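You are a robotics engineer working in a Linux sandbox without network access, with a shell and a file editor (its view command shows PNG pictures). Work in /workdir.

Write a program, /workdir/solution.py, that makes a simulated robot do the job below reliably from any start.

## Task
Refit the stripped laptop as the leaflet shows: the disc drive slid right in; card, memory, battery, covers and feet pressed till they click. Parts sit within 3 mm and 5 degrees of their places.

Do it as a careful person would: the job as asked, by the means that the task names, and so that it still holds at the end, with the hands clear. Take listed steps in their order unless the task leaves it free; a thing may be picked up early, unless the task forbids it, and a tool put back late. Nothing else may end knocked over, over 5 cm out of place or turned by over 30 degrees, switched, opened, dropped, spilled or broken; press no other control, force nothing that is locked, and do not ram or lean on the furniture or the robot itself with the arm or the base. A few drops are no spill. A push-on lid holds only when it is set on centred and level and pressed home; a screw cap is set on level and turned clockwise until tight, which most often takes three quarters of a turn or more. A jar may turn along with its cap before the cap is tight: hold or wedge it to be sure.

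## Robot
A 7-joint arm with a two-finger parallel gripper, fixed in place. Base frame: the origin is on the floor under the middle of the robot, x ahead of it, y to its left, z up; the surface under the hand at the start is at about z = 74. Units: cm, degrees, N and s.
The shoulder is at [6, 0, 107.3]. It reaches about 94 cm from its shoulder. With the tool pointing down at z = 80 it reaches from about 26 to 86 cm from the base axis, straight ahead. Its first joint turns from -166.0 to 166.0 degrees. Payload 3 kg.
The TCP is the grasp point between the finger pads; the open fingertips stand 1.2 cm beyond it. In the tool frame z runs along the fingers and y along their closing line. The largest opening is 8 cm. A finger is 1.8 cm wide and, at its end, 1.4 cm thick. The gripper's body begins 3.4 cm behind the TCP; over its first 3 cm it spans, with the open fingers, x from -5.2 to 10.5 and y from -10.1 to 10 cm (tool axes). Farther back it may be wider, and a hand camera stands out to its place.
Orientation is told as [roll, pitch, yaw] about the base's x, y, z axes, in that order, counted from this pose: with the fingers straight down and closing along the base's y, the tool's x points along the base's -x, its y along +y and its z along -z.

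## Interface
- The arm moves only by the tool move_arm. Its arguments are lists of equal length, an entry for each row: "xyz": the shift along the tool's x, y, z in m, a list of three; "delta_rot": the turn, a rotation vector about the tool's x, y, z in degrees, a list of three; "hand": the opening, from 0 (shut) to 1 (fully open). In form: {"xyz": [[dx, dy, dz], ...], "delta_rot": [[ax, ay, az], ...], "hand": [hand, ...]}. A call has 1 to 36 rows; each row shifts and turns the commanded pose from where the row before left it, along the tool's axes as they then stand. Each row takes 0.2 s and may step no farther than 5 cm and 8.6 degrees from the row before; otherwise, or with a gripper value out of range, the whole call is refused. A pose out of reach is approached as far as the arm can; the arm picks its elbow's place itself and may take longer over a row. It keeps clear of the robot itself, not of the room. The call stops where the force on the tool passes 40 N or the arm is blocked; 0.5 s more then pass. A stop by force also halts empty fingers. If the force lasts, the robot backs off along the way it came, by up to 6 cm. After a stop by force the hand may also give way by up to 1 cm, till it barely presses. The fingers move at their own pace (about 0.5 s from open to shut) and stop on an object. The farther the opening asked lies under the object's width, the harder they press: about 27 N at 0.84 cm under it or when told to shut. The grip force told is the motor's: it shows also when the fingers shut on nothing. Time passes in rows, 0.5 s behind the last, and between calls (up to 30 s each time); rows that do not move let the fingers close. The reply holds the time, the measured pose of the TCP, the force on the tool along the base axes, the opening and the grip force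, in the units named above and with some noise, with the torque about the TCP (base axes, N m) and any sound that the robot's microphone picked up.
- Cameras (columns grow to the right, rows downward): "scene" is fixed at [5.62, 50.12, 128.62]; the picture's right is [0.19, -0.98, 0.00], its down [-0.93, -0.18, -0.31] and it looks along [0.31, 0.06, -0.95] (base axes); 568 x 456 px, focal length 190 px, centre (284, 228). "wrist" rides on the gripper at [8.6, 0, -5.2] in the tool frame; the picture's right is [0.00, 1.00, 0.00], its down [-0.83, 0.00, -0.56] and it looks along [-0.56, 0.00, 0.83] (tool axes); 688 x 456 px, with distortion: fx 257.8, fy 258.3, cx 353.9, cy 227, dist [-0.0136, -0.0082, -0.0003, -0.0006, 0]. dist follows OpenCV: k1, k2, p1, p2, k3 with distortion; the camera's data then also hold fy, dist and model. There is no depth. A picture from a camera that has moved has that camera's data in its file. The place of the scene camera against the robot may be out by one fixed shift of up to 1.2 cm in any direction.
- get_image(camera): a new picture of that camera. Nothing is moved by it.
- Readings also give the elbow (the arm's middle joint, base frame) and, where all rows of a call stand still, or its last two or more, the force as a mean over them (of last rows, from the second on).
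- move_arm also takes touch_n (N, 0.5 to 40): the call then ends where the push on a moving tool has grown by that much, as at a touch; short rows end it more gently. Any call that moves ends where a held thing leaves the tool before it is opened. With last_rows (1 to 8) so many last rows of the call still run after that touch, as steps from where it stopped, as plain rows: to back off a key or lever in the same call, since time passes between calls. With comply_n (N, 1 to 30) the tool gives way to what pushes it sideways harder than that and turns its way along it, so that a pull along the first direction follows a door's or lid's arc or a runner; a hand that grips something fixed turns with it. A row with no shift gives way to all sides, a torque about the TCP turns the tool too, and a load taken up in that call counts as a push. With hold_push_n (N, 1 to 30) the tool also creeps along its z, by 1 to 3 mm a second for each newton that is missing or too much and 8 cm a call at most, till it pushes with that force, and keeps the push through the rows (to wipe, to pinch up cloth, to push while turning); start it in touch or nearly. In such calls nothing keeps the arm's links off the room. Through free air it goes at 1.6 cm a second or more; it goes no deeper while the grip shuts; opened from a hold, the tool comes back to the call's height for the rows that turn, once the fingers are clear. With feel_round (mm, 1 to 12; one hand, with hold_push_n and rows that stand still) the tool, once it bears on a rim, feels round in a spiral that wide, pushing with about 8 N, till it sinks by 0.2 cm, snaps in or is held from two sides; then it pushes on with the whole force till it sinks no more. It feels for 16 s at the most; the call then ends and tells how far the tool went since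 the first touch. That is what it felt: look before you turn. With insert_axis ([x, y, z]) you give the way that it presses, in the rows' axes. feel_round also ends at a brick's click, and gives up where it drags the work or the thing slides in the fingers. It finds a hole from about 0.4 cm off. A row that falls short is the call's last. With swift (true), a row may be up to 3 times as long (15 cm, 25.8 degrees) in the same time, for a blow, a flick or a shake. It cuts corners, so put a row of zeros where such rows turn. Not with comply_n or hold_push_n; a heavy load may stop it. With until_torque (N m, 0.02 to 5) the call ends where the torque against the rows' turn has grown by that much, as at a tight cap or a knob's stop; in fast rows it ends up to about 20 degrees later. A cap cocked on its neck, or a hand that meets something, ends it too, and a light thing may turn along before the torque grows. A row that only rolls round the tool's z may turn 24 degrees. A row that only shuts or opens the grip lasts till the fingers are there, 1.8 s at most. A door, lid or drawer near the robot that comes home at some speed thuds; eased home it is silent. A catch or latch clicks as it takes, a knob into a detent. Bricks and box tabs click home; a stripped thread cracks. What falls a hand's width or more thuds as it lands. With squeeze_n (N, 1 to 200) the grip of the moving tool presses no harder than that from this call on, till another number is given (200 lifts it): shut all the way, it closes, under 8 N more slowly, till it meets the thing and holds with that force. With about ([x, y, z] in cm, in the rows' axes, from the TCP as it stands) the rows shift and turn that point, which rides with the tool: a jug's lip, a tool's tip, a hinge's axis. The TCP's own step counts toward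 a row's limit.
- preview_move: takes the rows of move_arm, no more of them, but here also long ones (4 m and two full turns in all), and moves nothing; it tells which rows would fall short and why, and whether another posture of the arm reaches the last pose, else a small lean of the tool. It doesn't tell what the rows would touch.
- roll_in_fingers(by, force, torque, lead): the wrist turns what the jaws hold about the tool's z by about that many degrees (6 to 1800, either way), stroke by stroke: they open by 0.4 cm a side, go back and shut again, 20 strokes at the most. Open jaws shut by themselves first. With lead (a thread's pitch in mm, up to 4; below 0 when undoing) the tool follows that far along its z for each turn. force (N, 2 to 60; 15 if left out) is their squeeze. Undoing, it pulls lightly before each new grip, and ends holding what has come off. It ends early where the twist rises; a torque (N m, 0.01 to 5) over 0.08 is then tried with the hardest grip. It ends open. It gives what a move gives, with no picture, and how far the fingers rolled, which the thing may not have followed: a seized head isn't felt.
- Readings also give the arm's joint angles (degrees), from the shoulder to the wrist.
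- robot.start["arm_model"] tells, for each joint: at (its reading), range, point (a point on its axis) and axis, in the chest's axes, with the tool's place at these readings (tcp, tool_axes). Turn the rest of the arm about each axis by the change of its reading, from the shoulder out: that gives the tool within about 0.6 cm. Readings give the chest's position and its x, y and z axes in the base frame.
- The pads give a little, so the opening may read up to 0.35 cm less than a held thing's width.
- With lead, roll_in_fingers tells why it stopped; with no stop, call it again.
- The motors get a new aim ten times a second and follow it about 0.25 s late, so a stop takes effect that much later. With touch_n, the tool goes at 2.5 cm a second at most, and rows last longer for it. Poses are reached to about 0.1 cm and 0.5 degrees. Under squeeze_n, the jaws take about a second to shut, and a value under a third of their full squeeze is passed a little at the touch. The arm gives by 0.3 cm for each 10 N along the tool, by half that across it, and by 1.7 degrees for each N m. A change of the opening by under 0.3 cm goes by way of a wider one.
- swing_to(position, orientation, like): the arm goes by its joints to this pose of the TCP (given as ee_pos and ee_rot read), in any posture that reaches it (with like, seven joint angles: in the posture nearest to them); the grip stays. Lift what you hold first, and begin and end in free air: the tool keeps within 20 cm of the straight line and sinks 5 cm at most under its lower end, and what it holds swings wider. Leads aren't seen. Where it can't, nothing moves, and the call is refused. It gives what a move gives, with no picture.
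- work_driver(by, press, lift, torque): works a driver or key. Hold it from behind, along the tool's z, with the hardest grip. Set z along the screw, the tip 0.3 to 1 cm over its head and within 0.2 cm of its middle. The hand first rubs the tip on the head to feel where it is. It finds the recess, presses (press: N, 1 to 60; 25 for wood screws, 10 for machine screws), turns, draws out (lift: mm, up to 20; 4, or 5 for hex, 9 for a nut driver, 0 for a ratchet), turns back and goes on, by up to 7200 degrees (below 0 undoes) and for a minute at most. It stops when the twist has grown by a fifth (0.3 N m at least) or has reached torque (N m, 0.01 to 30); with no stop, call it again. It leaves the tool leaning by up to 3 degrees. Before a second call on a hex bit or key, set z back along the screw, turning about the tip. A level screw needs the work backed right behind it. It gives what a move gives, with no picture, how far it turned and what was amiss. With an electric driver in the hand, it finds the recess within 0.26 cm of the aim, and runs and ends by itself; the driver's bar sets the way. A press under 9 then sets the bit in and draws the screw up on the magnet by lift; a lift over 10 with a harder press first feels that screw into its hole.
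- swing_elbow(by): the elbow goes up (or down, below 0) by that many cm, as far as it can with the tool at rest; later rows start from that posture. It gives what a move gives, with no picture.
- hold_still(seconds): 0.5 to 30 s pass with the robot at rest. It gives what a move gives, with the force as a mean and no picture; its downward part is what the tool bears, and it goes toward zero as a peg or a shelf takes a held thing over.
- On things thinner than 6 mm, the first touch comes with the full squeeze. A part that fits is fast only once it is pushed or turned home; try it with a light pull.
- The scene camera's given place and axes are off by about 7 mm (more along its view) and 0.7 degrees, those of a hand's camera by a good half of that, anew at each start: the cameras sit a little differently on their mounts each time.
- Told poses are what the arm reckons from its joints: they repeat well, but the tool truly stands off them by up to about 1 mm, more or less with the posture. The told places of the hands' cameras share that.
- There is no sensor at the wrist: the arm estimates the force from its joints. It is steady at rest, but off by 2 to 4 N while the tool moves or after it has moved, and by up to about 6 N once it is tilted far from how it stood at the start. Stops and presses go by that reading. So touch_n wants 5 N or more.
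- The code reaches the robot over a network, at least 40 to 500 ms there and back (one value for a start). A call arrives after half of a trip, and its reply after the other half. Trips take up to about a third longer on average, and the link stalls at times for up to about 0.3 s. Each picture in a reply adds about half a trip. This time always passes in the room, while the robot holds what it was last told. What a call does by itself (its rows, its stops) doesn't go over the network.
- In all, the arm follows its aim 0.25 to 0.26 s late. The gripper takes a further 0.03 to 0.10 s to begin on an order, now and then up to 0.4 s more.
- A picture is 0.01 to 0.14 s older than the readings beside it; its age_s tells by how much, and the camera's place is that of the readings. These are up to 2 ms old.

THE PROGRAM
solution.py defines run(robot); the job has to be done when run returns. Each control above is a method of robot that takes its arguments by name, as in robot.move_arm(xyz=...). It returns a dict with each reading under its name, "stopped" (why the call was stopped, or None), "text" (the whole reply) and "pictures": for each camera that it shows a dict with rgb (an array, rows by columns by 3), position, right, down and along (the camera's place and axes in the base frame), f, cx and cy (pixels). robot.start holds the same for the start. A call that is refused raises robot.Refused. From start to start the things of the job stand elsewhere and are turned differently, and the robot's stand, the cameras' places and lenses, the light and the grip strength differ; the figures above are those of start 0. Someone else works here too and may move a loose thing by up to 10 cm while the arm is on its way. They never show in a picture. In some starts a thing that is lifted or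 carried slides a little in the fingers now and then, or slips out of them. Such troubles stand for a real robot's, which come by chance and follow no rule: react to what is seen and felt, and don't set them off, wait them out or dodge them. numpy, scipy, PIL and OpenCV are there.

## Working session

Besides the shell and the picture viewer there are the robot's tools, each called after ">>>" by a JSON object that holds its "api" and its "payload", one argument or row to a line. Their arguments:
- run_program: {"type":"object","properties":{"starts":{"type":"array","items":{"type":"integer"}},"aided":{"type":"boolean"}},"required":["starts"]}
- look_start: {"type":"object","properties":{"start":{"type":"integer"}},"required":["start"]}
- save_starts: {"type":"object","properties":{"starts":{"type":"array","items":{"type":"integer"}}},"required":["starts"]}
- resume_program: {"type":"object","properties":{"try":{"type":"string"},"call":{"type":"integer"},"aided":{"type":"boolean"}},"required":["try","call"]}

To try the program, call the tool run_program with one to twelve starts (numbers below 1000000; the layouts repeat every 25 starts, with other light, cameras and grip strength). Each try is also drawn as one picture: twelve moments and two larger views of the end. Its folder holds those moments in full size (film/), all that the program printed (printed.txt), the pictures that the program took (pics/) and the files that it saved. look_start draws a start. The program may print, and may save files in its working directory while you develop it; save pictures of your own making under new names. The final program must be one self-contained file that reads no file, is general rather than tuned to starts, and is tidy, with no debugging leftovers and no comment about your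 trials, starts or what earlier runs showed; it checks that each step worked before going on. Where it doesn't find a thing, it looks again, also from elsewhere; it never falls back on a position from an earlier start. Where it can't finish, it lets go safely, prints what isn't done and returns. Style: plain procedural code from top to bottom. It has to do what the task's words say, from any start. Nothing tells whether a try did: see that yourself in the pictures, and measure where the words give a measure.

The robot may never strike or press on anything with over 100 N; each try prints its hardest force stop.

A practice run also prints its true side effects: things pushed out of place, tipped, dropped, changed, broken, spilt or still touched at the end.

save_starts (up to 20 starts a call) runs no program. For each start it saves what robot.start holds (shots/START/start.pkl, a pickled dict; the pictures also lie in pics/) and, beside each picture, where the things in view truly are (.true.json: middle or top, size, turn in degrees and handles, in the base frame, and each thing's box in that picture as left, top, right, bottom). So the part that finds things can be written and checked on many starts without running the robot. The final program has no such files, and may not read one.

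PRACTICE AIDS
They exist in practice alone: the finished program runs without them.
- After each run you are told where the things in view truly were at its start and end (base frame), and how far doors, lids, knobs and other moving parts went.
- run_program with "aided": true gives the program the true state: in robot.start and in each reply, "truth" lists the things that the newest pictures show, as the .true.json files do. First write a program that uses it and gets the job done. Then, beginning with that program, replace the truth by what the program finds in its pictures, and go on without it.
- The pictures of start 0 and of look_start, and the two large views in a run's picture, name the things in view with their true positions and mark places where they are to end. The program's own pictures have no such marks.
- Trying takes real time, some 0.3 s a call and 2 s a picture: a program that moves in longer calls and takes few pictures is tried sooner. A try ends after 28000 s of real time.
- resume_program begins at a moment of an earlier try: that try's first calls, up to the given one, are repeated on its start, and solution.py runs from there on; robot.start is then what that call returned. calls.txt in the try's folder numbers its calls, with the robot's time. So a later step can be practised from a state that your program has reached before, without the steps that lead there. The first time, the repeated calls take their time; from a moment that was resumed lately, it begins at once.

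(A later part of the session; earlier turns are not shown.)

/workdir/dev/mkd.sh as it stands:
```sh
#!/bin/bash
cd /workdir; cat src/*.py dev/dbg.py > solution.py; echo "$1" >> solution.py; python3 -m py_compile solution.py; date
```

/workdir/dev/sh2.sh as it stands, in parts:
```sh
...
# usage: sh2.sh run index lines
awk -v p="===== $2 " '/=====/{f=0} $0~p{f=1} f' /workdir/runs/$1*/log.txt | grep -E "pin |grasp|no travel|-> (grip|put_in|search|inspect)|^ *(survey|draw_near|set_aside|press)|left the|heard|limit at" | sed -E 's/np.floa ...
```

```bash
cd /workdir && cat src/40_find.py; grep -n -i "foot" src/10_shapes.py src/25_colour.py
```

```text
# ---------------------------------------------------------------- what lies where

def seat_of(job, part):
    return job["laptop"] @ part["seat"]


def at_seat(job, part, distance=2.0):
    return part["pose"] is not None and length(gap(part["pose"], seat_of(job, part))[:2]) < distance


def place_of(job, part):
    return seat_of(job, part) if part["fitted"] else part["pose"]


def parts_besides(job, part):
    return [(SHAPES[other["name"]], place_of(job, other)) for other in job["parts"]
            if other is not part and place_of(job, other) is not None]


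def twins_of(job, part):
    return [(thing, T) for thing, T in parts_besides(job, part) if thing is SHAPES[part["name"]]]


def things_besides(job, part):
    return [(SHAPES["laptop"], job["laptop"])] + parts_besides(job, part)


def middle_of(name, T):
    solids = SHAPES[name]["solids"]
    return apply(T, (solids[:, 0].min(0) + solids[:, 1].max(0)) / 2)


def corners_of(name, T):
    return apply(T, np.concatenate([np.array(np.meshgrid(*ends.T)).reshape(3, -1).T for ends in SHAPES[name]["solids"]]))


def ground_under(job, part, point):
    """How high over the bench the things besides the part stand at this point."""
    heights = [0.15]
    for thing, T in things_besides(job, part):
        local = apply(inverse(T), point)
        for low, high in thing["solids"]:
            if np.all(local[:2] > low[:2] - 0.1) and np.all(local[:2] < high[:2] + 0.1):
                heights.append(apply(T, [*local[:2], high[2]])[2] - job["laptop"][2, 3])
    return max(heights)


def hand_points(narrow, wide):
    """Points on the hand, each with the room it needs, while the fingers go between two openings."""
    fingers = np.r_[grid(np.linspace(-0.9, 0.9, 9), np.linspace(narrow / 2 + 0.03, wide / 2 + 1.47, 12), TIP, 0.0),
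                    grid((-0.9, 0, 0.9), np.linspace(narrow / 2 + 0.03, wide / 2 + 1.55, 4), (0.3, -0.7), 0.0),
                    grid((-1, 0, 1), wide / 2 + 2.8, -2.4, 0.3)]
    wrist = [(7 * np.cos(a), 7 * np.sin(a), z, 1.5) for a in np.arange(12) * np.pi / 6 for z in (-15, -20, -25, -30)]
    body = grid(np.linspace(-4, 3.2, 7), np.linspace(-10, 10, 17), (-3.6, -8, -12), 0.6)
    camera = grid(np.linspace(7.5, 10.5, 4), np.linspace(-2.2, 2.2, 5), (-4, -8), 0.6)
    return np.r_[fingers, fingers * [1, -1, 1, 1], body, camera, wrist]


def hand_clear(job, tool, narrow, wide, things):
    """Whether the hand at this pose keeps off the bench, the leaflet and the things, and out from under them."""
    points = hand_points(narrow, wide)
    points, room = apply(tool, points[:, :3]), points[:, 3]
    if np.any(points[:, 2] - 1.5 * room < job["laptop"][2, 3] - 0.1):
        return False
    if job["leaflet"] is not None:
        x, y, z = apply(inverse(job["leaflet"]), points).T
        if np.any((np.abs(x) < 21.4 + room) & (y < 30 + room) & (z < 0.4 + room)):
            return False
    for thing, T in things:
        local = apply(inverse(T), points)[:, None]
        low, high = thing["solids"][:, 0] - [0, 0, 2], thing["solids"][:, 1]
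        if np.any(np.minimum(local - low, high - local).min(2) > -room[:, None]):
            return False
    return True


def look_at(job, point, side=0.0, height=CRUISE, pitch=0.0):
    """A view of the point from as nearly over it as the hand can go, turned by side from the arm's direction."""
    toward, attempts = bearing(job, point), 0
    for ahead, left, extra in sorted(grid(np.arange(-18, 16, 3), np.arange(-9, 10, 3), (0, -30, 30)),
                                     key=lambda place: length(place / [1, 1, 5])):
        position = apply(pose([point[0], point[1], job["laptop"][2, 3] + height], toward), [ahead, left, 0])
        tool = hand_at(position, toward + side + extra, pitch)
        x, y, z = apply(inverse(tool @ job["mount"]), point)
        if (33.5 < radius(job, backed(tool, 21)[:3, 3]) < 76 and abs(x) < 0.7 * z and -0.55 * z < y < 0.6 * z
                and hand_clear(job, raised(tool, -1), 8, 8, [])):
            attempts += 1
            if travel(job, tool) or attempts == 3:
                break
    move(job, rest=1, opening=None if holding(job) else 8)
    return look(job)


def find_laptop(job):
    """Finds the laptop in the room's picture or by looking round, and calibrates the hand's camera on it."""
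    laptop, level, bounds = SHAPES["laptop"], pose([0, 0, BENCH + 3.2]), (-60, 105, -100, 100)
    scene = make_view(job["robot"].start["pictures"]["scene"])
    plan = chart([classify(scene, white_of([scene]))], level, bounds, 0.7)
    plan["layers"][np.linalg.norm(plan["points"][..., :2], axis=2) < 24] = 0
    hints = [T for _, T in candidates(laptop, plan, 6) if 25 < radius(job, T[:3, 3]) < 75][:2]
    places = [(bearing(job, T[:3, 3]), np.clip(radius(job, T[:3, 3]) - 4, 40, 52), side) for T in hints for side in (0, 35)]
    places += [(bearing(job, job["tool"][:3, 3]) + turned, 46, 0) for turned in (0, 35, -35, 70, -70, 105, -105)]
    for toward, distance, side in places:
        position = apply(pose([*job["shoulder"][:2], BENCH + 18], toward), [distance, 0, 0])
        if not travel(job, hand_at(position, toward + side, 12)):
            continue
        views = [look(job)]
        roughs = [T for _, T in candidates(laptop, chart(views, level, bounds, 0.7), 1)] + hints
        roughs = [colour_fit(laptop, T, views, [0.7, 0.7, 0.1, 0.1, 0.1, 3]) for T in roughs]
        guesses = [T @ pose(yaw=yaw) for T in roughs for yaw in (0, -2, 2)]
        found, support, colours = best_fit(laptop, guesses, views, [0.8, 0.8, 0.8, 0.5, 0.5, 2])
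        if support > 0.4 and colours > 0.55:
            break
    else:
        return False
    job["laptop"] = pose([*found[:2, 3], BENCH], yaw_of(found))
    for point, side in (([7, -3, 0], -80), ([5, -2, 0], 0), ([1, -3, 0], 80)):
        views.append(look_at(job, apply(job["laptop"], point), side, 9))
    mount_from_fingers(job, views)
    job["laptop"] = best_fit(laptop, [job["laptop"]], views, [1.2, 1.2, 0.5, 0.05, 0.05, 2])[0]
    views[0] = look_at(job, job["laptop"][:3, 3], 0, 15, 20)
    job["laptop"] = calibrate(job, views, job["laptop"])
    job["views"], job["before bay"] = views, job["laptop"] @ pose(BEFORE_BAY)
    return True


def track_laptop(job, views, nudged=True):
    """Brings the laptop's pose up to date, for it lies loose on the bench; gives the share of its edges found there."""
    laptop, blockers = dict(SHAPES["laptop"]), parts_besides(job, None)
    for part in job["parts"]:
        if part["fitted"] and part["name"] == "vented cover":
            laptop["points"] = np.r_[laptop["points"], apply(part["seat"], SHAPES[part["name"]]["points"])]
            laptop["tangents"] = np.r_[laptop["tangents"], SHAPES[part["name"]]["tangents"]]
    fits = [fit(laptop, job["laptop"] @ pose([x, y, 0]), views, [0.3, 0.3, 0.03, 0.01, 0.01, 1], blockers)
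            for x, y in [(0, 0), *circle(0, 0, 0.3)[::5]]]
    found, support = max(fits, key=lambda other: other[1] + 0.05 * (other is fits[0]))
    if nudged and support < 0.62:
        guesses = [job["laptop"] @ pose(yaw=yaw) for yaw in np.arange(-6, 6.1, 1.5)]
        other, better, _ = best_fit(laptop, guesses, views, [1.5, 1.5, 0.03, 0.01, 0.01, 2], blockers)
        if better > support + 0.03:
            found, support = other, better
    if support > 0.45:
        job["laptop"] = pose(found[:3, 3], yaw_of(found))
    return support


def follow_laptop(job):
    """Seeks the laptop again from higher up, by its dark outline, where it may have been moved; tells whether it was found."""
    old, views = job["laptop"], [look_at(job, job["laptop"][:3, 3], side, 17, 15) for side in (-30, 30)]
    for view in views if holding(job) else []:
        view["blockers"].append((SHAPES[job["held"]["name"]], view["tool"] @ job["hold"]))
        classify(view, job["white"])
    if track_laptop(job, views, False) > 0.6:
        return True
    slab = shape(PIECES["laptop"][:1])
    for spread in (6, 2):
        job["laptop"] = colour_fit(slab, job["laptop"], views, [spread, spread, 0.01, 0.01, 0.01, 2 * spread])
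    if track_laptop(job, views) > 0.5:
        return True
    job["laptop"] = old
    return False


def find_leaflet(job, views):
    leaflet, lean = SHAPES["leaflet"], turn([63, 0, 0])
    poses = np.array([job["laptop"] @ pose([x, y, 0], yaw) @ lean
                      for x, y, yaw in grid(np.arange(-24, 25, 1.5), np.arange(14, 42), (-5, 0, 5))])
    rough = colour_fit(leaflet, poses[np.argmax(likeness(leaflet, poses, views))], views, [1, 1, 0.01, 0.1, 0.1, 4])
    guesses = [moved(rough, [0, 0, 0, 0, 0, yaw]) for yaw in np.arange(-5, 5.1, 0.7)]
    found, _, colours = best_fit(leaflet, guesses, views, [1.2, 1.2, 0.01, 0.03, 0.03, 3])
    if colours > 0.62:
        job["leaflet"] = found
    return colours > 0.62


def pin_down(job, part, T, views):
    """The part's exact pose near T, and how sure that is: about 0.7 for a good match, under 0.45 for none."""
    name, middle = part["name"], middle_of(part["name"], T)
    beneath = ground_under(job, part, middle)
    thing = in_clutter(SHAPES[name]) if beneath > 0.5 else SHAPES[name]
    views = sorted(views, key=lambda view: -in_sight(view, apply(T, thing["points"]), []).mean()
                   / length(view["camera"][:3, 3] - middle))[:3]
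    if name == "foot":
        lies = (np.eye(4), pose([0, 0.8, 0.7]) @ turn([90, 0, 0]), pose([-0.8, 0, 1.2]) @ turn([0, 90, 0]))
        on_stand = beneath < 0.5 and middle[2] > job["laptop"][2, 3] + 1.8
        ground = job["laptop"][2, 3] + (1.4 if on_stand else beneath)
        guesses = [pose([*middle[:2], ground], yaw) @ lie for yaw in range(0, 180, 12) for lie in lies]
        guesses += [T] * int(0.1 < middle[2] - ground < 1.6)
        slack = [1.0, 1.0, 0.2, 0.5, 0.5, 8]
    else:
        tilts = np.clip(55 / np.ptp(thing["points"], axis=0)[1::-1], 6 if beneath > 0.5 else 4, 15)
        turns = range(0, TURNS.get(name, 360), {"processor": 90, "card": 90, "drive": 45}.get(name, 180))
        spread = np.array([0.5, 0.5, 0.6, tilts.mean(), tilts.mean(), 10])
        guesses = [T] + [colour_fit(thing, turn(T[:3, 2] * yaw, middle) @ T, views, spread) for yaw in turns]
        best = guesses[np.argmax(likeness(thing, np.array(guesses), views))]
        for lean in ((0, 0), (2, 0), (-2, 0), (0, 2), (0, -2)):
            leaning = pose(middle_of(name, best), yaw_of(best)) @ turn([*tilts * lean, 0]) @ pose(-middle_of(name, np.eye(4)))
            guesses.append(colour_fit(thing, leaning, views, spread / 2))
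        slack = [0.4, 0.4, 0.4, tilts.max() / 2, tilts.max() / 2, 5]
    found, support, colours = best_fit(thing, guesses, views, slack, things_besides(job, part))
    if name == "foot":
        found = max((found @ roll for roll in FOOT_ROLLS), key=lambda other: round(other[:3, 2] @ T[:3, 2]))
    middle = middle_of(name, found)
    taken = any(length((middle - middle_of(name, twin))[:2]) < 1.3 for _, twin in twins_of(job, part))
    if taken or not -0.2 < middle[2] - job["laptop"][2, 3] < 5.4:
        return found, 0.0
    return found, support ** 0.65 * colours ** 0.35


def doubt(part, T):
    """How much earlier looks and grips speak against the part lying at this pose."""
    return sum(weight for point, weight in part["doubts"] if length(middle_of(part["name"], T) - point) < 1.0)


def find_part(job, part, views, cluttered=False, best=0.45):
    """Seeks the part in the views: on the free bench, leaving out what other things account for, or else on top of them.

    It takes a find that is surer than the best so far, and tells how sure the best is then.
    """
    name, thing = part["name"], in_clutter(SHAPES[part["name"]]) if cluttered else SHAPES[part["name"]]
    known = [] if job["leaflet"] is None else [(SHAPES["leaflet"], job["leaflet"])]
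    unexplained = without(views, known + (twins_of(job, part) if cluttered else things_besides(job, part)))
    roughs = []
    for height in (1.8, 3.0) if cluttered else (0.2 if name in ("foot", "battery") else 1.2,):
        plan = chart(unexplained, raised(job["laptop"], height + thing["spots"][0][0][0, 2]), (-66, 56, -21, 42), 0.3)
        roughs += candidates(thing, plan, 16 if name == "foot" else 5)
    for score, rough in sorted(roughs, key=lambda rough: -rough[0]):
        if score > 0.25 and best < 0.68:
            found, sure = pin_down(job, part, rough, views)
            sure -= 0.05 * cluttered + doubt(part, found)
            if sure > best:
                part["pose"], best = found, sure
    return best


def survey(job, side=0.0):
    """Looks the bench over, on all sides of the laptop, and finds the leaflet on the way; gives the views."""
    views = job.pop("views", []) + [look_at(job, apply(job["laptop"], [0, 6, 0]), side, 14)]
    job["white"] = white_of(views) if job["white"] is None else job["white"]
    views = [classify(view, job["white"]) for view in views]
    if not find_leaflet(job, views) and job["leaflet"] is None:
        views += [look_at(job, apply(job["laptop"], [x, 4, 0]), -x, 16, -8) for x in (-12, 12)]
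        find_leaflet(job, views)
    for x, y, pitch in ((-28, 6, 10), (-44, -8, 15), (0, -14, 25), (30, -10, 20), (41, -4, 20), (33, 9, 8)):
        views.append(look_at(job, apply(job["laptop"], [x, y, 0]), side, 14, pitch))
    find_leaflet(job, views)
    return views


def find_parts(job):
    """Finds the loose parts; first those large ones whose markings could pass for small parts."""
    views = survey(job)
    for part in sorted(job["parts"], key=lambda part: ("drive", "vented cover", part["name"]).index(part["name"])):
        find_part(job, part, views)


def search(job, part, near):
    """Looks for a part that isn't where it was: first round that point, then over the whole bench from two sides."""
    part["pose"], sure = None, 0.42
    for side in (None, -25, 25):
        views = survey(job, side) if side else [look_at(job, near, turned, 13, 20) for turned in (-35, 35)]
        for cluttered in (False, True):
            sure = find_part(job, part, views, cluttered, sure)
            if sure > 0.57:
                return True
    return part["pose"] is not None


def stand_edges(job, views, point):
    """Points on the top edges of the blue stands round this point: sharp steps on which two views agree at that height."""
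    x, y = np.meshgrid(np.arange(-12, 12, 0.1), np.arange(-12, 12, 0.1))
    points = apply(pose([*point[:2], job["laptop"][2, 3] + 1.3], yaw_of(job["laptop"])), np.stack([x, y, 0 * x], -1))
    steps = []
    for view in views:
        pixels = project(view, points)
        blue = cv2.erode(sample(view["colours"][..., COLOURS.index("blue")].copy(), pixels), np.ones((7, 7))) > 120
        for slope, size in zip(np.gradient(np.log(sample(view["image"], pixels)[..., 2] + 60)), ((9, 1), (1, 9))):
            slope, across = np.abs(cv2.blur(slope, size)), np.ones(size)
            sharp = (slope - 1.5 * cv2.morphologyEx(slope, cv2.MORPH_OPEN, across)) * blue
            crest = cv2.dilate(sharp * (slope == cv2.dilate(slope, across[:3, :3])), np.ones((3, 3)))
            steps.append(cv2.erode(crest, across[:5, :5].T))
    _, pieces, sizes, _ = cv2.connectedComponentsWithStats(np.uint8(np.minimum(steps[:2], steps[2:]).max(0) > 0.007))
    return points[(pieces > 0) & (sizes[pieces, cv2.CC_STAT_AREA] > 15)]


def locate(job, part):
    """Measures a loose part's pose in two close views, searching for it if need be; tells whether it was found.

    A weak match will do where the part has been put, or where a search has led back to.
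    """
    for _ in range(3):
        if part["pose"] is None and not search(job, part, job["tool"][:3, 3]):
            return False
        middle = middle_of(part["name"], part["pose"])
        faint = part["name"] == "foot" and ground_under(job, part, middle) > 0.5
        height = 12 if faint else np.clip(np.ptp(SHAPES[part["name"]]["points"][:, 0]), CRUISE, 12)
        views = [look_at(job, middle, side, height, 2 * (height - CRUISE)) for side in (-40, 40)]
        part["pose"], sure = pin_down(job, part, part["pose"], views)
        if sure > (0.4 if part["placed"] and at_seat(job, part) else 0.45 if doubt(part, part["pose"]) else 0.55):
            job["stands"] = stand_edges(job, views, middle)
            return True
        part["pose"] = None
        part["doubts"].append((middle, min(0.15, 0.57 - sure)))
    return False


src/10_shapes.py:191:    "foot": paint(rectangle(-1.55, 1.55, -1.15, 1.15), 0.8, "grey") + box(-1.145, 1.145, -0.645, 0.645, 0.055, 1.545, None),
src/10_shapes.py:200:         ("foot", (13.5, 8.8, 2.72)), ("foot", (-13.5, 8.8, 2.72))]
src/10_shapes.py:213:    "foot": [(0, 0, 0.62, 0, 1.4), (0, 0, 0.62, 90, 2.4), (0, 0, 0.62, 45, 2.65), (0, 0, 0.62, -45, 2.65)],
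src/10_shapes.py:220:CLICKS = ("card", "memory", "vented cover", "plain cover", "battery", "foot")
src/10_shapes.py:222:# A foot looks alike after each quarter turn about its length; on its side it feels wider, upside down it doesn't click.
src/10_shapes.py:223:FOOT_ROLLS = [turn([angle, 0, 0], [0, 0, 0.8]) for angle in (0, 90, 180, 270)]
src/10_shapes.py:229:TURNS = {"fan": 90, "vented cover": 180, "plain cover": 180, "foot": 180}
```

```bash
cd /workdir && dev/mkd.sh "LIMIT=4000;GO_ON=False;VERBOSE=False"
```

```text
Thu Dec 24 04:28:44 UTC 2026
```

>>> {"api": "run_program", "payload": {
  "starts": [405,414,409,500]
}}

```text
start 405: the program ran to its end; ended at 921 s after 688 calls; force stops 0; side effects: none; picture: runs/047_start405/film.png
truly, at the start (base frame, cm): laptop processor middle [43.8, 7.5, 75.5], turned -48.0 degrees; heat pipe middle [23.7, 66.5, 75.9], turned -45.0 degrees; laptop fan middle [48.6, 2.7, 75.8], turned -45.0 degrees; small solid-state disk middle [59.3, 4.4, 75.7], turned 41.0 degrees; slim disc drive middle [10.2, 48.5, 76.2], turned -45.0 degrees; wireless card middle [53.8, -2.3, 75.5], turned -46.0 degrees; laptop memory stick middle [48.6, 13.1, 75.4], turned -41.0 degrees; laptop memory stick middle [55.6, 10.7, 75.4], turned -45.0 degrees; long battery pack middle [-3.7, 65.1, 75.1], turned -101.0 degrees; vented bay cover middle [19.3, 58.2, 75.8], turned -44.0 degrees; plain bay cover middle [65.7, 21.5, 75.8], turned -48.0 degrees; push-in foot middle [52.5, 46.1, 74.8], turned -103.0 degrees; push-in foot middle [71.2, 36.5, 74.8], turned 122.0 degrees; stripped laptop middle [35.0, 33.6, 75.6], turned -45.0 degrees; leaflet middle [59.9, 61.5, 87.3], turned -42.0 degrees
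truly, at the end (base frame, cm): slim disc drive middle [24.9, 38.7, 76.1], turned -45.0 degrees; long battery pack middle [41.3, 40.1, 76.3], turned -45.0 degrees; vented bay cover middle [40.3, 29.9, 77.5], turned -45.0 degrees; plain bay cover middle [34.5, 24.1, 77.5], turned -45.0 degrees; push-in foot middle [50.6, 30.3, 77.5], turned -45.0 degrees; stripped laptop middle [34.8, 33.7, 75.6], turned -45.0 degrees; leaflet middle [59.9, 61.5, 87.3], turned -42.0 degrees
3 card 171 OK grip SLIP#189 sear grip put_ insp:0,-0.01,0.15,0.05,-0.28,-0.69 snap pres
fitted 13 clicks 8 calls 688 t 920.4 real 1119 L [34.87 33.6  74.  ] -45.37

start 414: the program ran to its end; ended at 982 s after 688 calls; force stops 1, the hardest at 40 N; side effects: none; picture: runs/047_start414/film.png
truly, at the start (base frame, cm): laptop processor middle [13.6, -30.2, 75.2], turned -142.0 degrees; heat pipe middle [73.6, -9.5, 75.9], turned -135.0 degrees; laptop fan middle [9.8, -34.5, 75.8], turned -135.0 degrees; small solid-state disk middle [11.7, -45.9, 75.7], turned -45.0 degrees; slim disc drive middle [52.2, 6.6, 76.2], turned 117.0 degrees; wireless card middle [4.6, -39.1, 75.5], turned -136.0 degrees; laptop memory stick middle [21.3, -34.7, 75.4], turned -141.0 degrees; laptop memory stick middle [16.2, -40.0, 75.4], turned -123.0 degrees; long battery pack middle [71.1, 20.8, 74.9], turned -29.0 degrees; vented bay cover middle [65.0, -5.3, 75.8], turned -135.0 degrees; plain bay cover middle [28.5, -51.4, 75.8], turned -135.0 degrees; push-in foot middle [47.8, -36.5, 74.8], turned -96.0 degrees; push-in foot middle [0.0, -42.1, 74.8], turned 147.0 degrees
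truly, at the end (base frame, cm): slim disc drive middle [45.7, -10.7, 76.1], turned -135.0 degrees; long battery pack middle [47.2, -27.2, 76.3], turned -135.0 degrees; vented bay cover middle [36.9, -26.2, 77.5], turned -135.0 degrees; plain bay cover middle [31.1, -20.4, 77.5], turned -135.0 degrees; push-in foot middle [37.4, -36.4, 77.5], turned -135.0 degrees; push-in foot middle [56.5, -17.4, 77.5], turned -136.0 degrees; stripped laptop middle [40.8, -20.7, 75.6], turned -135.0 degrees; leaflet middle [66.8, -42.3, 87.3], turned -130.0 degrees
7 drive 347 OK line FORCE#384 line star push
fitted 13 clicks 8 calls 688 t 982.0 real 1149 L [ 40.7  -20.71  74.  ] -135.40

start 409: the program ran to its end; ended at 1028 s after 699 calls; force stops 1, the hardest at 40 N; side effects: none; picture: runs/047_start409/film.png
truly, at the start (base frame, cm): laptop processor middle [33.2, 18.3, 75.5], turned -47.0 degrees; heat pipe middle [13.0, 77.1, 75.9], turned -45.0 degrees; laptop fan middle [38.1, 13.8, 75.8], turned -40.0 degrees; small solid-state disk middle [49.4, 15.2, 75.7], turned 45.0 degrees; slim disc drive middle [1.4, 56.9, 76.2], turned -137.0 degrees; wireless card middle [43.3, 8.0, 75.5], turned -45.0 degrees; laptop memory stick middle [42.1, 26.6, 75.4], turned -55.0 degrees; laptop memory stick middle [46.2, 23.3, 75.2], turned -44.0 degrees; long battery pack middle [-15.4, 73.6, 75.3], turned -48.0 degrees; vented bay cover middle [8.8, 68.5, 75.8], turned -45.0 degrees; plain bay cover middle [54.9, 32.0, 75.8], turned -45.0 degrees; push-in foot middle [44.1, 44.5, 74.8], turned -74.0 degrees; push-in foot middle [66.4, 42.6, 74.8], turned 6.0 degrees
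truly, at the end (base frame, cm): slim disc drive middle [14.3, 49.3, 76.1], turned -45.0 degrees; long battery pack middle [30.6, 50.7, 76.3], turned -45.0 degrees; vented bay cover middle [29.6, 40.5, 77.5], turned -45.0 degrees; plain bay cover middle [23.8, 34.7, 77.5], turned -45.0 degrees; push-in foot middle [20.9, 60.1, 77.5], turned -45.0 degrees; push-in foot middle [39.9, 40.9, 77.5], turned -45.0 degrees; stripped laptop middle [24.1, 44.3, 75.6], turned -45.0 degrees; leaflet middle [50.2, 67.0, 87.3], turned -42.0 degrees
1 fan 78 OK grip SLIP#94 sear grip put_ insp:0,-0.05,-0.07,-2,0.38,0.21
4 memory 219 OK grip slid#244[-0.08, 0.39, -1.35] put_ insp:-0.02,0.05,0.1,0.3,0.59,0.32 snap pres
7 drive 343 OK line FORCE#381 line star push
10 battery 501 OK grip put_ grip SLIP#555 sear grip put_ insp:-0.01,0.01,0.66,-0.02,-0.04,-0.04 snap pres
fitted 13 clicks 8 calls 699 t 1027.2 real 1176 L [24.21 44.35 73.99] -45.52

start 500: the program crashed; ended at 3763 s after 1885 calls; force stops 0; side effects: none; picture: runs/047_start500/film.png
truly, at the start (base frame, cm): laptop processor middle [29.7, 22.6, 75.5], turned -56.0 degrees; heat pipe middle [9.5, 80.6, 75.9], turned -45.0 degrees; laptop fan middle [34.5, 16.8, 75.8], turned -45.0 degrees; small solid-state disk middle [45.9, 18.7, 75.7], turned 45.0 degrees; slim disc drive middle [-4.0, 62.6, 76.2], turned -45.0 degrees; wireless card middle [40.7, 12.2, 75.3], turned -48.0 degrees; laptop memory stick middle [36.0, 29.2, 75.4], turned -57.0 degrees; laptop memory stick middle [40.8, 25.2, 75.4], turned -33.0 degrees; long battery pack middle [-15.9, 78.2, 75.2], turned 130.0 degrees; vented bay cover middle [5.2, 72.0, 75.8], turned -49.0 degrees; plain bay cover middle [51.4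, 35.6, 75.8], turned -45.0 degrees; push-in foot middle [59.0, 57.1, 74.8], turned 179.0 degrees; push-in foot middle [37.5, 5.7, 74.7], turned -64.0 degrees
truly, at the end (base frame, cm): slim disc drive middle [10.7, 52.7, 76.1], turned -45.0 degrees; long battery pack middle [27.2, 54.2, 76.3], turned -45.0 degrees; vented bay cover middle [26.2, 43.9, 77.5], turned -45.0 degrees; plain bay cover middle [20.3, 38.1, 77.5], turned -45.0 degrees; push-in foot middle [36.4, 44.3, 77.5], turned 134.0 degrees; push-in foot middle [13.3, 67.2, 74.9], turned 153.0 degrees; stripped laptop middle [20.7, 47.7, 75.6], turned -45.0 degrees; leaflet middle [42.2, 77.5, 87.3], turned -45.0 degrees
1 fan 81 OK grip SLIP#100 put_:False sear grip put_ insp:-0.03,-0.06,-0.1,-1.8,0.59,0.57
9 plain cover 461 OK grip slid#478[0.31, 0.3, 1.47] snap put_
time limit
```

```bash
cd /workdir && awk '/===== 11/{p=1} p' runs/047_start500/log.txt | grep -nE "^(=====|grasp|put_in|set_aside|-> (grip|put_in|inspect|locate)|press|  search)|heard|LOST" | sed 's/np.float64//g' | cut -c1-150 | head -190
```

```text
1:===== 11 foot call 610
7:-> locate True
8:grasp ((3, (0.0), (0.0)), '[ 20.54  33.92   1.89  -0.43 -10.18 178.72]', (4.45), 'lift', (0.0))
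20:-> grip True
23:put_in foot
38:-> put_in True
53:-> inspect [ 0.04  0.02 -0.06  2.34 -0.63 -0.44]
54:press foot 0.45
61:  #661 mo t959 [13.51  8.79  5.47  0.1  -0.2  -0.19] F [-0.3 -3.7  5.2] w 0.0 ('heard', 'snap')
65:===== 12 foot call 662
70:-> locate True
71:grasp ((0, (0.0), (0.0)), '[ 41.84 -17.61   1.66   0.16  -0.06 -16.45]', (3.2), 'lift', (0.0))
85:-> grip True
88:put_in foot
89:-> put_in False
90:set_aside foot
108:-> locate True
109:grasp ((1, (0.0), (0.5)), '[-26.93 -10.71   3.36   0.15 -22.18  91.27]', (4.2), 'lift', (1.08))
122:-> grip True
125:put_in foot
129:-> put_in False
131:  search foot [10.13 61.58 81.74]
142:  search foot [13.33 67.28 81.57]
154:  search foot [-0.75 40.69 81.56]
292:-> locate False
294:  search foot [12.77 65.15 81.55]
447:  search foot [-11.49  50.9   81.55]
591:  search foot [13.04 67.07 81.56]
623:-> locate False
625:  search foot [ 2.59 53.1  86.05]
669:  search foot [28.09 41.93 86.03]
819:  search foot [-11.25  51.61  81.54]
958:-> locate False
960:  search foot [11.9  65.88 81.56]
1111:  search foot [ 2.8  49.22 81.56]
1261:  search foot [12.4  67.19 81.57]
1411:-> locate False
1413:  search foot [18.19 47.81 86.06]
1540:  search foot [ 6.35 51.32 86.09]
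1695:  search foot [11.62 62.04 86.06]
1847:-> locate False
1849:  search foot [29.77 46.4  86.05]
1860:  search foot [65.59 23.25 81.54]
1976:-> locate False
1978:  search foot [50.26 30.68 88.02]
2109:  search foot [26.01 50.54 86.08]
2256:  search foot [13.86 66.14 81.59]
2412:-> locate False
2414:  search foot [24.26 52.18 86.07]
2455:  search foot [14.2  38.83 86.04]
2579:  search foot [41.77 42.87 81.56]
2726:-> locate False
2728:  search foot [26.25 50.73 86.07]
```

```bash
cd /workdir && awk '/===== 11/{p=1} p' runs/047_start500/log.txt | sed -n '100,330p' | grep -v " mo t" | sed 's/np.float64//g' | cut -c1-150 | head -130
```

```text
-> set_aside None
locate foot
  pin foot ([-26.99  -8.29   2.22  90.18   0.23   1.15],0.59) (v700,v703)
-> locate True
grasp ((1, (0.0), (0.5)), '[-26.93 -10.71   3.36   0.15 -22.18  91.27]', (4.2), 'lift', (1.08))
grip foot (1,0.00,0.50) [ 20.35 -49.12 -71.65   0.    68.   -44.59] 2.40 4.20
  -> refit ([ -27.01   -8.4     2.22  -90.19   -0.24 -178.94],0.81)
  -> refit ([ -27.03   -9.24    1.42   -0.19   -0.15 -178.77],0.39)
  ease_in [-26.96 -10.82   3.35   0.16 -22.19  91.18] ((0.55),) left 0.01
-> grip True
held [  1.84  -0.01  -1.97  -0.26 -67.89   0.  ] yaw 89.9 s 0.74 at [ -27.     -8.39    4.2   -89.99   -0.49 -179.06] v716 True
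put_in foot
  #722 sw t1072 [ -17.21    2.12    7.68   -0.82   40.8  -151.22] F [ 4.5 -1.5  0.5] w 0.0 the held thing left the tool; the commanded pose is now the
  no travel [-13.49   7.67   5.17   0.26  67.89 -89.86] the held thing left the tool; the commanded pose is now the measured one [93.4, 41.6, 2.6, 97.
-> put_in False
locate foot
  search foot [10.13 61.58 81.74]
    pin foot ([ -19.02    8.4     0.04   -0.14   -0.1  -166.53],0.64) (v726,v729)
    pin foot ([-17.87  -6.74   1.21   0.31  89.98  90.36],0.37) (v726,v729)
    pin foot ([-17.88 -10.59   1.15   0.9   89.98  90.78],0.38) (v726,v729)
    pin foot ([-17.9   -5.16   1.19   0.57  89.96  90.35],0.40) (v726,v729)
  -> search True
  pin foot ([ -19.03    8.36    0.11   -0.05   -0.13 -164.96],0.42) (v733,v736)
  search foot [13.33 67.28 81.57]
    pin foot ([ -18.95    8.37    0.19   -0.21    0.06 -163.21],0.63) (v740,v743)
    pin foot ([ -9.97 -20.31   0.05  -0.     0.   179.8 ],0.60) (v740,v743)
    pin foot ([-17.92  -6.91   1.35  -0.04  89.95  39.31],0.19) (v740,v743)
    pin foot ([-43.27 -13.88   0.15   0.01  -0.06  89.96],0.19) (v740,v743)
    pin foot ([ -18.55    8.49    0.72   -0.03   90.27 -164.02],0.51) (v740,v743)
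  -> search True
  pin foot ([ -10.    -20.62    0.23    0.39    0.04 -179.87],0.15) (v747,v750)
  search foot [-0.75 40.69 81.56]
    pin foot ([ -18.89    8.3     0.08   -0.17   -0.   -178.44],0.59) (v754,v757)
    pin foot ([ -19.52   10.16    0.07    0.01   -0.02 -177.33],0.40) (v754,v757)
    pin foot ([-43.22 -15.33   0.05   0.02   0.06  92.  ],0.26) (v754,v757)
    pin foot ([-17.6    4.9    1.32   0.01   0.02 120.89],0.51) (v754,v757)
    pin foot ([-16.92   4.28   3.11   0.02  -0.02 103.76],0.44) (v754,v757)
    pin foot ([ -15.02    5.45    3.22    0.      0.02 -145.29],0.26) (v754,v757)
    pin foot ([-12.68   6.47   3.1   -0.    -0.   177.45],0.25) (v754,v757)
    pin foot ([ -15.05    8.53    3.07    0.     -0.02 -173.05],0.38) (v754,v757)
    pin foot ([ -11.37    5.81    3.     -0.      0.   -134.13],0.13) (v754,v757)
    pin foot ([ 10.     1.42   3.14  -0.08   0.05 179.69],0.23) (v754,v757)
    pin foot ([ 9.34  0.49  2.95  0.09  0.1  90.46],0.39) (v754,v757)
    pin foot ([ -15.53    8.42    3.1     0.     -0.02 -172.06],0.34) (v754,v757)
    pin foot ([ -10.12    6.49    4.41   -0.     89.99 -167.64],0.27) (v754,v757)
    pin foot ([-13.49   8.92   3.1   -0.    -0.    69.41],0.00) (v754,v757)
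    pin foot ([-39.53 -15.92   1.29   0.01  -0.12  87.11],0.23) (v754,v757)
    pin foot ([   7.16   -7.72    2.99    0.03   -0.01 -179.52],0.34) (v754,v757)
    pin foot ([ 4.9   1.38  3.91 -0.02 -0.   70.74],0.40) (v754,v757)
    pin foot ([-18.22   6.73   1.34  -0.02  -0.11  89.05],0.47) (v754,v757)
    pin foot ([-17.53   4.6    1.41  -0.03   0.02 120.5 ],0.45) (v754,v757)
    pin foot ([  -9.26    7.21    3.1    -0.     -0.   -158.59],0.00) (v754,v757)
    pin foot ([-13.83   2.82   4.4    0.04  89.99 141.59],0.17) (v754,v757)
    pin foot ([ -17.87    6.54    1.28    0.03    0.01 -177.78],0.60) (v754,v757)
    pin foot ([-38.81 -16.46   1.38  -0.07   0.01 177.7 ],0.22) (v754,v757)
    pin foot ([  5.73   0.67   4.39   0.    90.02 169.94],0.34) (v754,v757)
    pin foot ([ -15.      6.16    3.04    0.02    0.06 -179.21],0.28) (v754,v757)
    pin foot ([   7.84   -8.55    3.94    0.02   -0.04 -157.03],0.19) (v754,v757)
    survey -25
      -> find_leaflet True
      -> find_leaflet True
    -> survey (v761,v766,v770,v774,v778)
    pin foot ([ -18.99    8.4     0.06   -0.16   -0.08 -165.73],0.61) 
    pin foot ([ 26.72 -21.22   1.42   0.11  90.3   90.64],0.42) 
    pin foot ([15.58 40.13  1.2  -0.11 90.   80.64],0.25) 
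    pin foot ([  21.84  -20.34    1.23    0.49   90.01 -179.45],0.41) 
    pin foot ([-65.59   8.85   0.09  -0.01  -0.07  40.59],0.33) 
    pin foot ([-62.54   6.71   0.05   0.05   0.13 103.06],0.28) 
    pin foot ([15.51 40.07  1.22 -0.1  90.01 76.6 ],0.25) 
    pin foot ([ -20.12  -15.57    0.21   -0.08    0.01 -179.67],0.29) 
    pin foot ([-18.86  -6.46   0.27   0.07  -0.04  89.88],0.29) 
    pin foot ([-39.67  18.89   0.15  -0.01   0.06 179.87],0.19) 
    pin foot ([41.08 16.11  0.06  0.01  0.   91.1 ],0.19) 
    pin foot ([ -6.87   8.11   4.38   0.2   90.02 119.21],0.34) 
    pin foot ([  -7.89    9.55    3.13    0.01    0.03 -172.59],0.36) 
    pin foot ([  -3.     -0.61    3.11    0.01   -0.13 -179.68],0.28) 
    pin foot ([-6.28 -3.1   4.27 -0.07 90.11 91.17],0.33) 
    pin foot ([-19.49   8.14   1.42  -0.08   0.03 167.14],0.35) 
    pin foot ([-6.77 -0.11  3.13 -0.05 -0.04 80.39],0.26) 
    pin foot ([  -7.3    -3.32    3.04    0.14   -0.04 -179.59],0.36) 
    pin foot ([ -2.08  -2.96   4.45  -0.07  89.88 138.57],0.26) 
    pin foot ([-2.   -1.35  4.22  0.14 90.08 83.03],0.38) 
    pin foot ([ -48.36   39.09    2.54    0.01   90.01 -170.8 ],0.16) 
    pin foot ([  -2.37   -3.51    4.29    0.34   89.98 -179.86],0.32) 
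    pin foot ([ -19.84    6.95    1.34   -0.      0.03 -158.13],0.31) 
    pin foot ([ 21.31 -21.22   2.68   0.22  90.31  90.67],0.43) 
    pin foot ([-0.99 -2.54  4.38  0.22 89.93 95.  ],0.50) 
    pin foot ([-1.44 -2.1   4.16  0.07 90.09 41.71],0.43) 
    pin foot ([  -7.6    -2.45    4.51   -0.17   89.96 -178.27],0.33) 
    pin foot ([-46.01  43.05   1.24   0.04   0.03 167.06],0.27) 
    pin foot ([  -7.6    -2.45    4.51   -0.17   89.96 -178.41],0.32) 
    pin foot ([ -44.03   41.59    1.27    0.     -0.07 -175.69],0.16) 
    pin foot ([  27.29  -20.29    2.61    0.81   89.98 -179.25],0.37) 
    pin foot ([  22.15  -20.31    2.69    0.78   90.   -178.96],0.44) 
    pin foot ([-51.26  41.49   1.29   0.02   0.   179.54],0.20) 
    pin foot ([  27.02  -20.29    2.57    0.82   89.95 -179.18],0.39) 
    pin foot ([ -41.17   42.27    1.44    0.05    0.02 -179.63],0.27) 
    pin foot ([-1.09 -1.48  4.3   0.36 90.03 90.79],0.31) 
    pin foot ([-13.93 -12.39   4.41  -0.    89.89  65.42],0.56) 
    pin foot ([  4.97   7.41   3.14  -0.18   0.05 178.74],0.29) 
    pin foot ([-12.83   9.08   3.19   0.07   0.06  92.83],0.26) 
    pin foot ([-14.77 -12.64   2.49  -0.25  89.96 155.34],0.37) 
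    pin foot ([17.75 36.86  2.77 -0.07 89.96 67.25],0.17) 
    pin foot ([   5.33    0.98    4.13   -0.06    0.02 -179.51],0.28) 
    pin foot ([  -8.47   -1.94    3.15    0.18    0.1  -179.68],0.36) 
    survey 25
      -> find_leaflet True
      -> find_leaflet True
    -> survey (v788,v792,v795,v799,v803)
    pin foot ([ -19.16    8.31    0.23   -0.2    -0.06 -163.51],0.61) 
    pin foot ([ -24.02  -20.69    1.06    0.01   90.08 -177.21],0.49) 
    pin foot ([ -19.15    8.32    0.23   -0.21   -0.07 -163.29],0.60) 
    pin foot ([ 30.48 -20.7   -0.16  -0.01  -0.01  92.69],0.24) 
    pin foot ([14.96 28.52  1.37 -0.38 90.02 78.41],0.29) 
    pin foot ([-55.99   5.37   0.11  -0.09   0.09  95.04],0.25) 
    pin foot ([  7.61 -20.31   0.19   0.12   0.   177.63],0.28) 
    pin foot ([-58.33 -14.26   1.29   0.09  90.01  70.17],0.17) 
    pin foot ([-10.76   9.81   3.15   0.01   0.01  82.74],0.28) 
    pin foot ([ -7.24   9.42   3.26   0.04  -0.06 162.46],0.32) 
    pin foot ([-31.56  41.35   2.64   0.07  89.99 130.77],0.19) 
    pin foot ([ -24.38  -20.03    2.64   -0.01   89.91 -171.5 ],0.51) 
    pin foot ([ 0.26 -6.18  3.01  0.05 -0.01 90.72],0.30) 
    pin foot ([-19.71   7.04   2.53  -0.03  89.95  69.06],0.44) 
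    pin foot ([-36.05  41.31   2.55  -0.05  90.03  47.67],0.21) 
    pin foot ([-19.69   6.91   2.61  -0.17  89.98  70.63],0.46) 
    pin foot ([ 0.57 -6.19  3.15 -0.02  0.01 93.25],0.28) 
    pin foot ([-15.98   4.     3.1    0.     0.06  89.59],0.37) 
    pin foot ([ -24.31  -20.08    2.63   -0.05   90.   -179.52],0.56) 
    pin foot ([-16.19   3.52   4.41   0.01  90.06 173.62],0.34) 
    pin foot ([-13.54   5.     4.4    0.    90.   105.38],0.12) 
```

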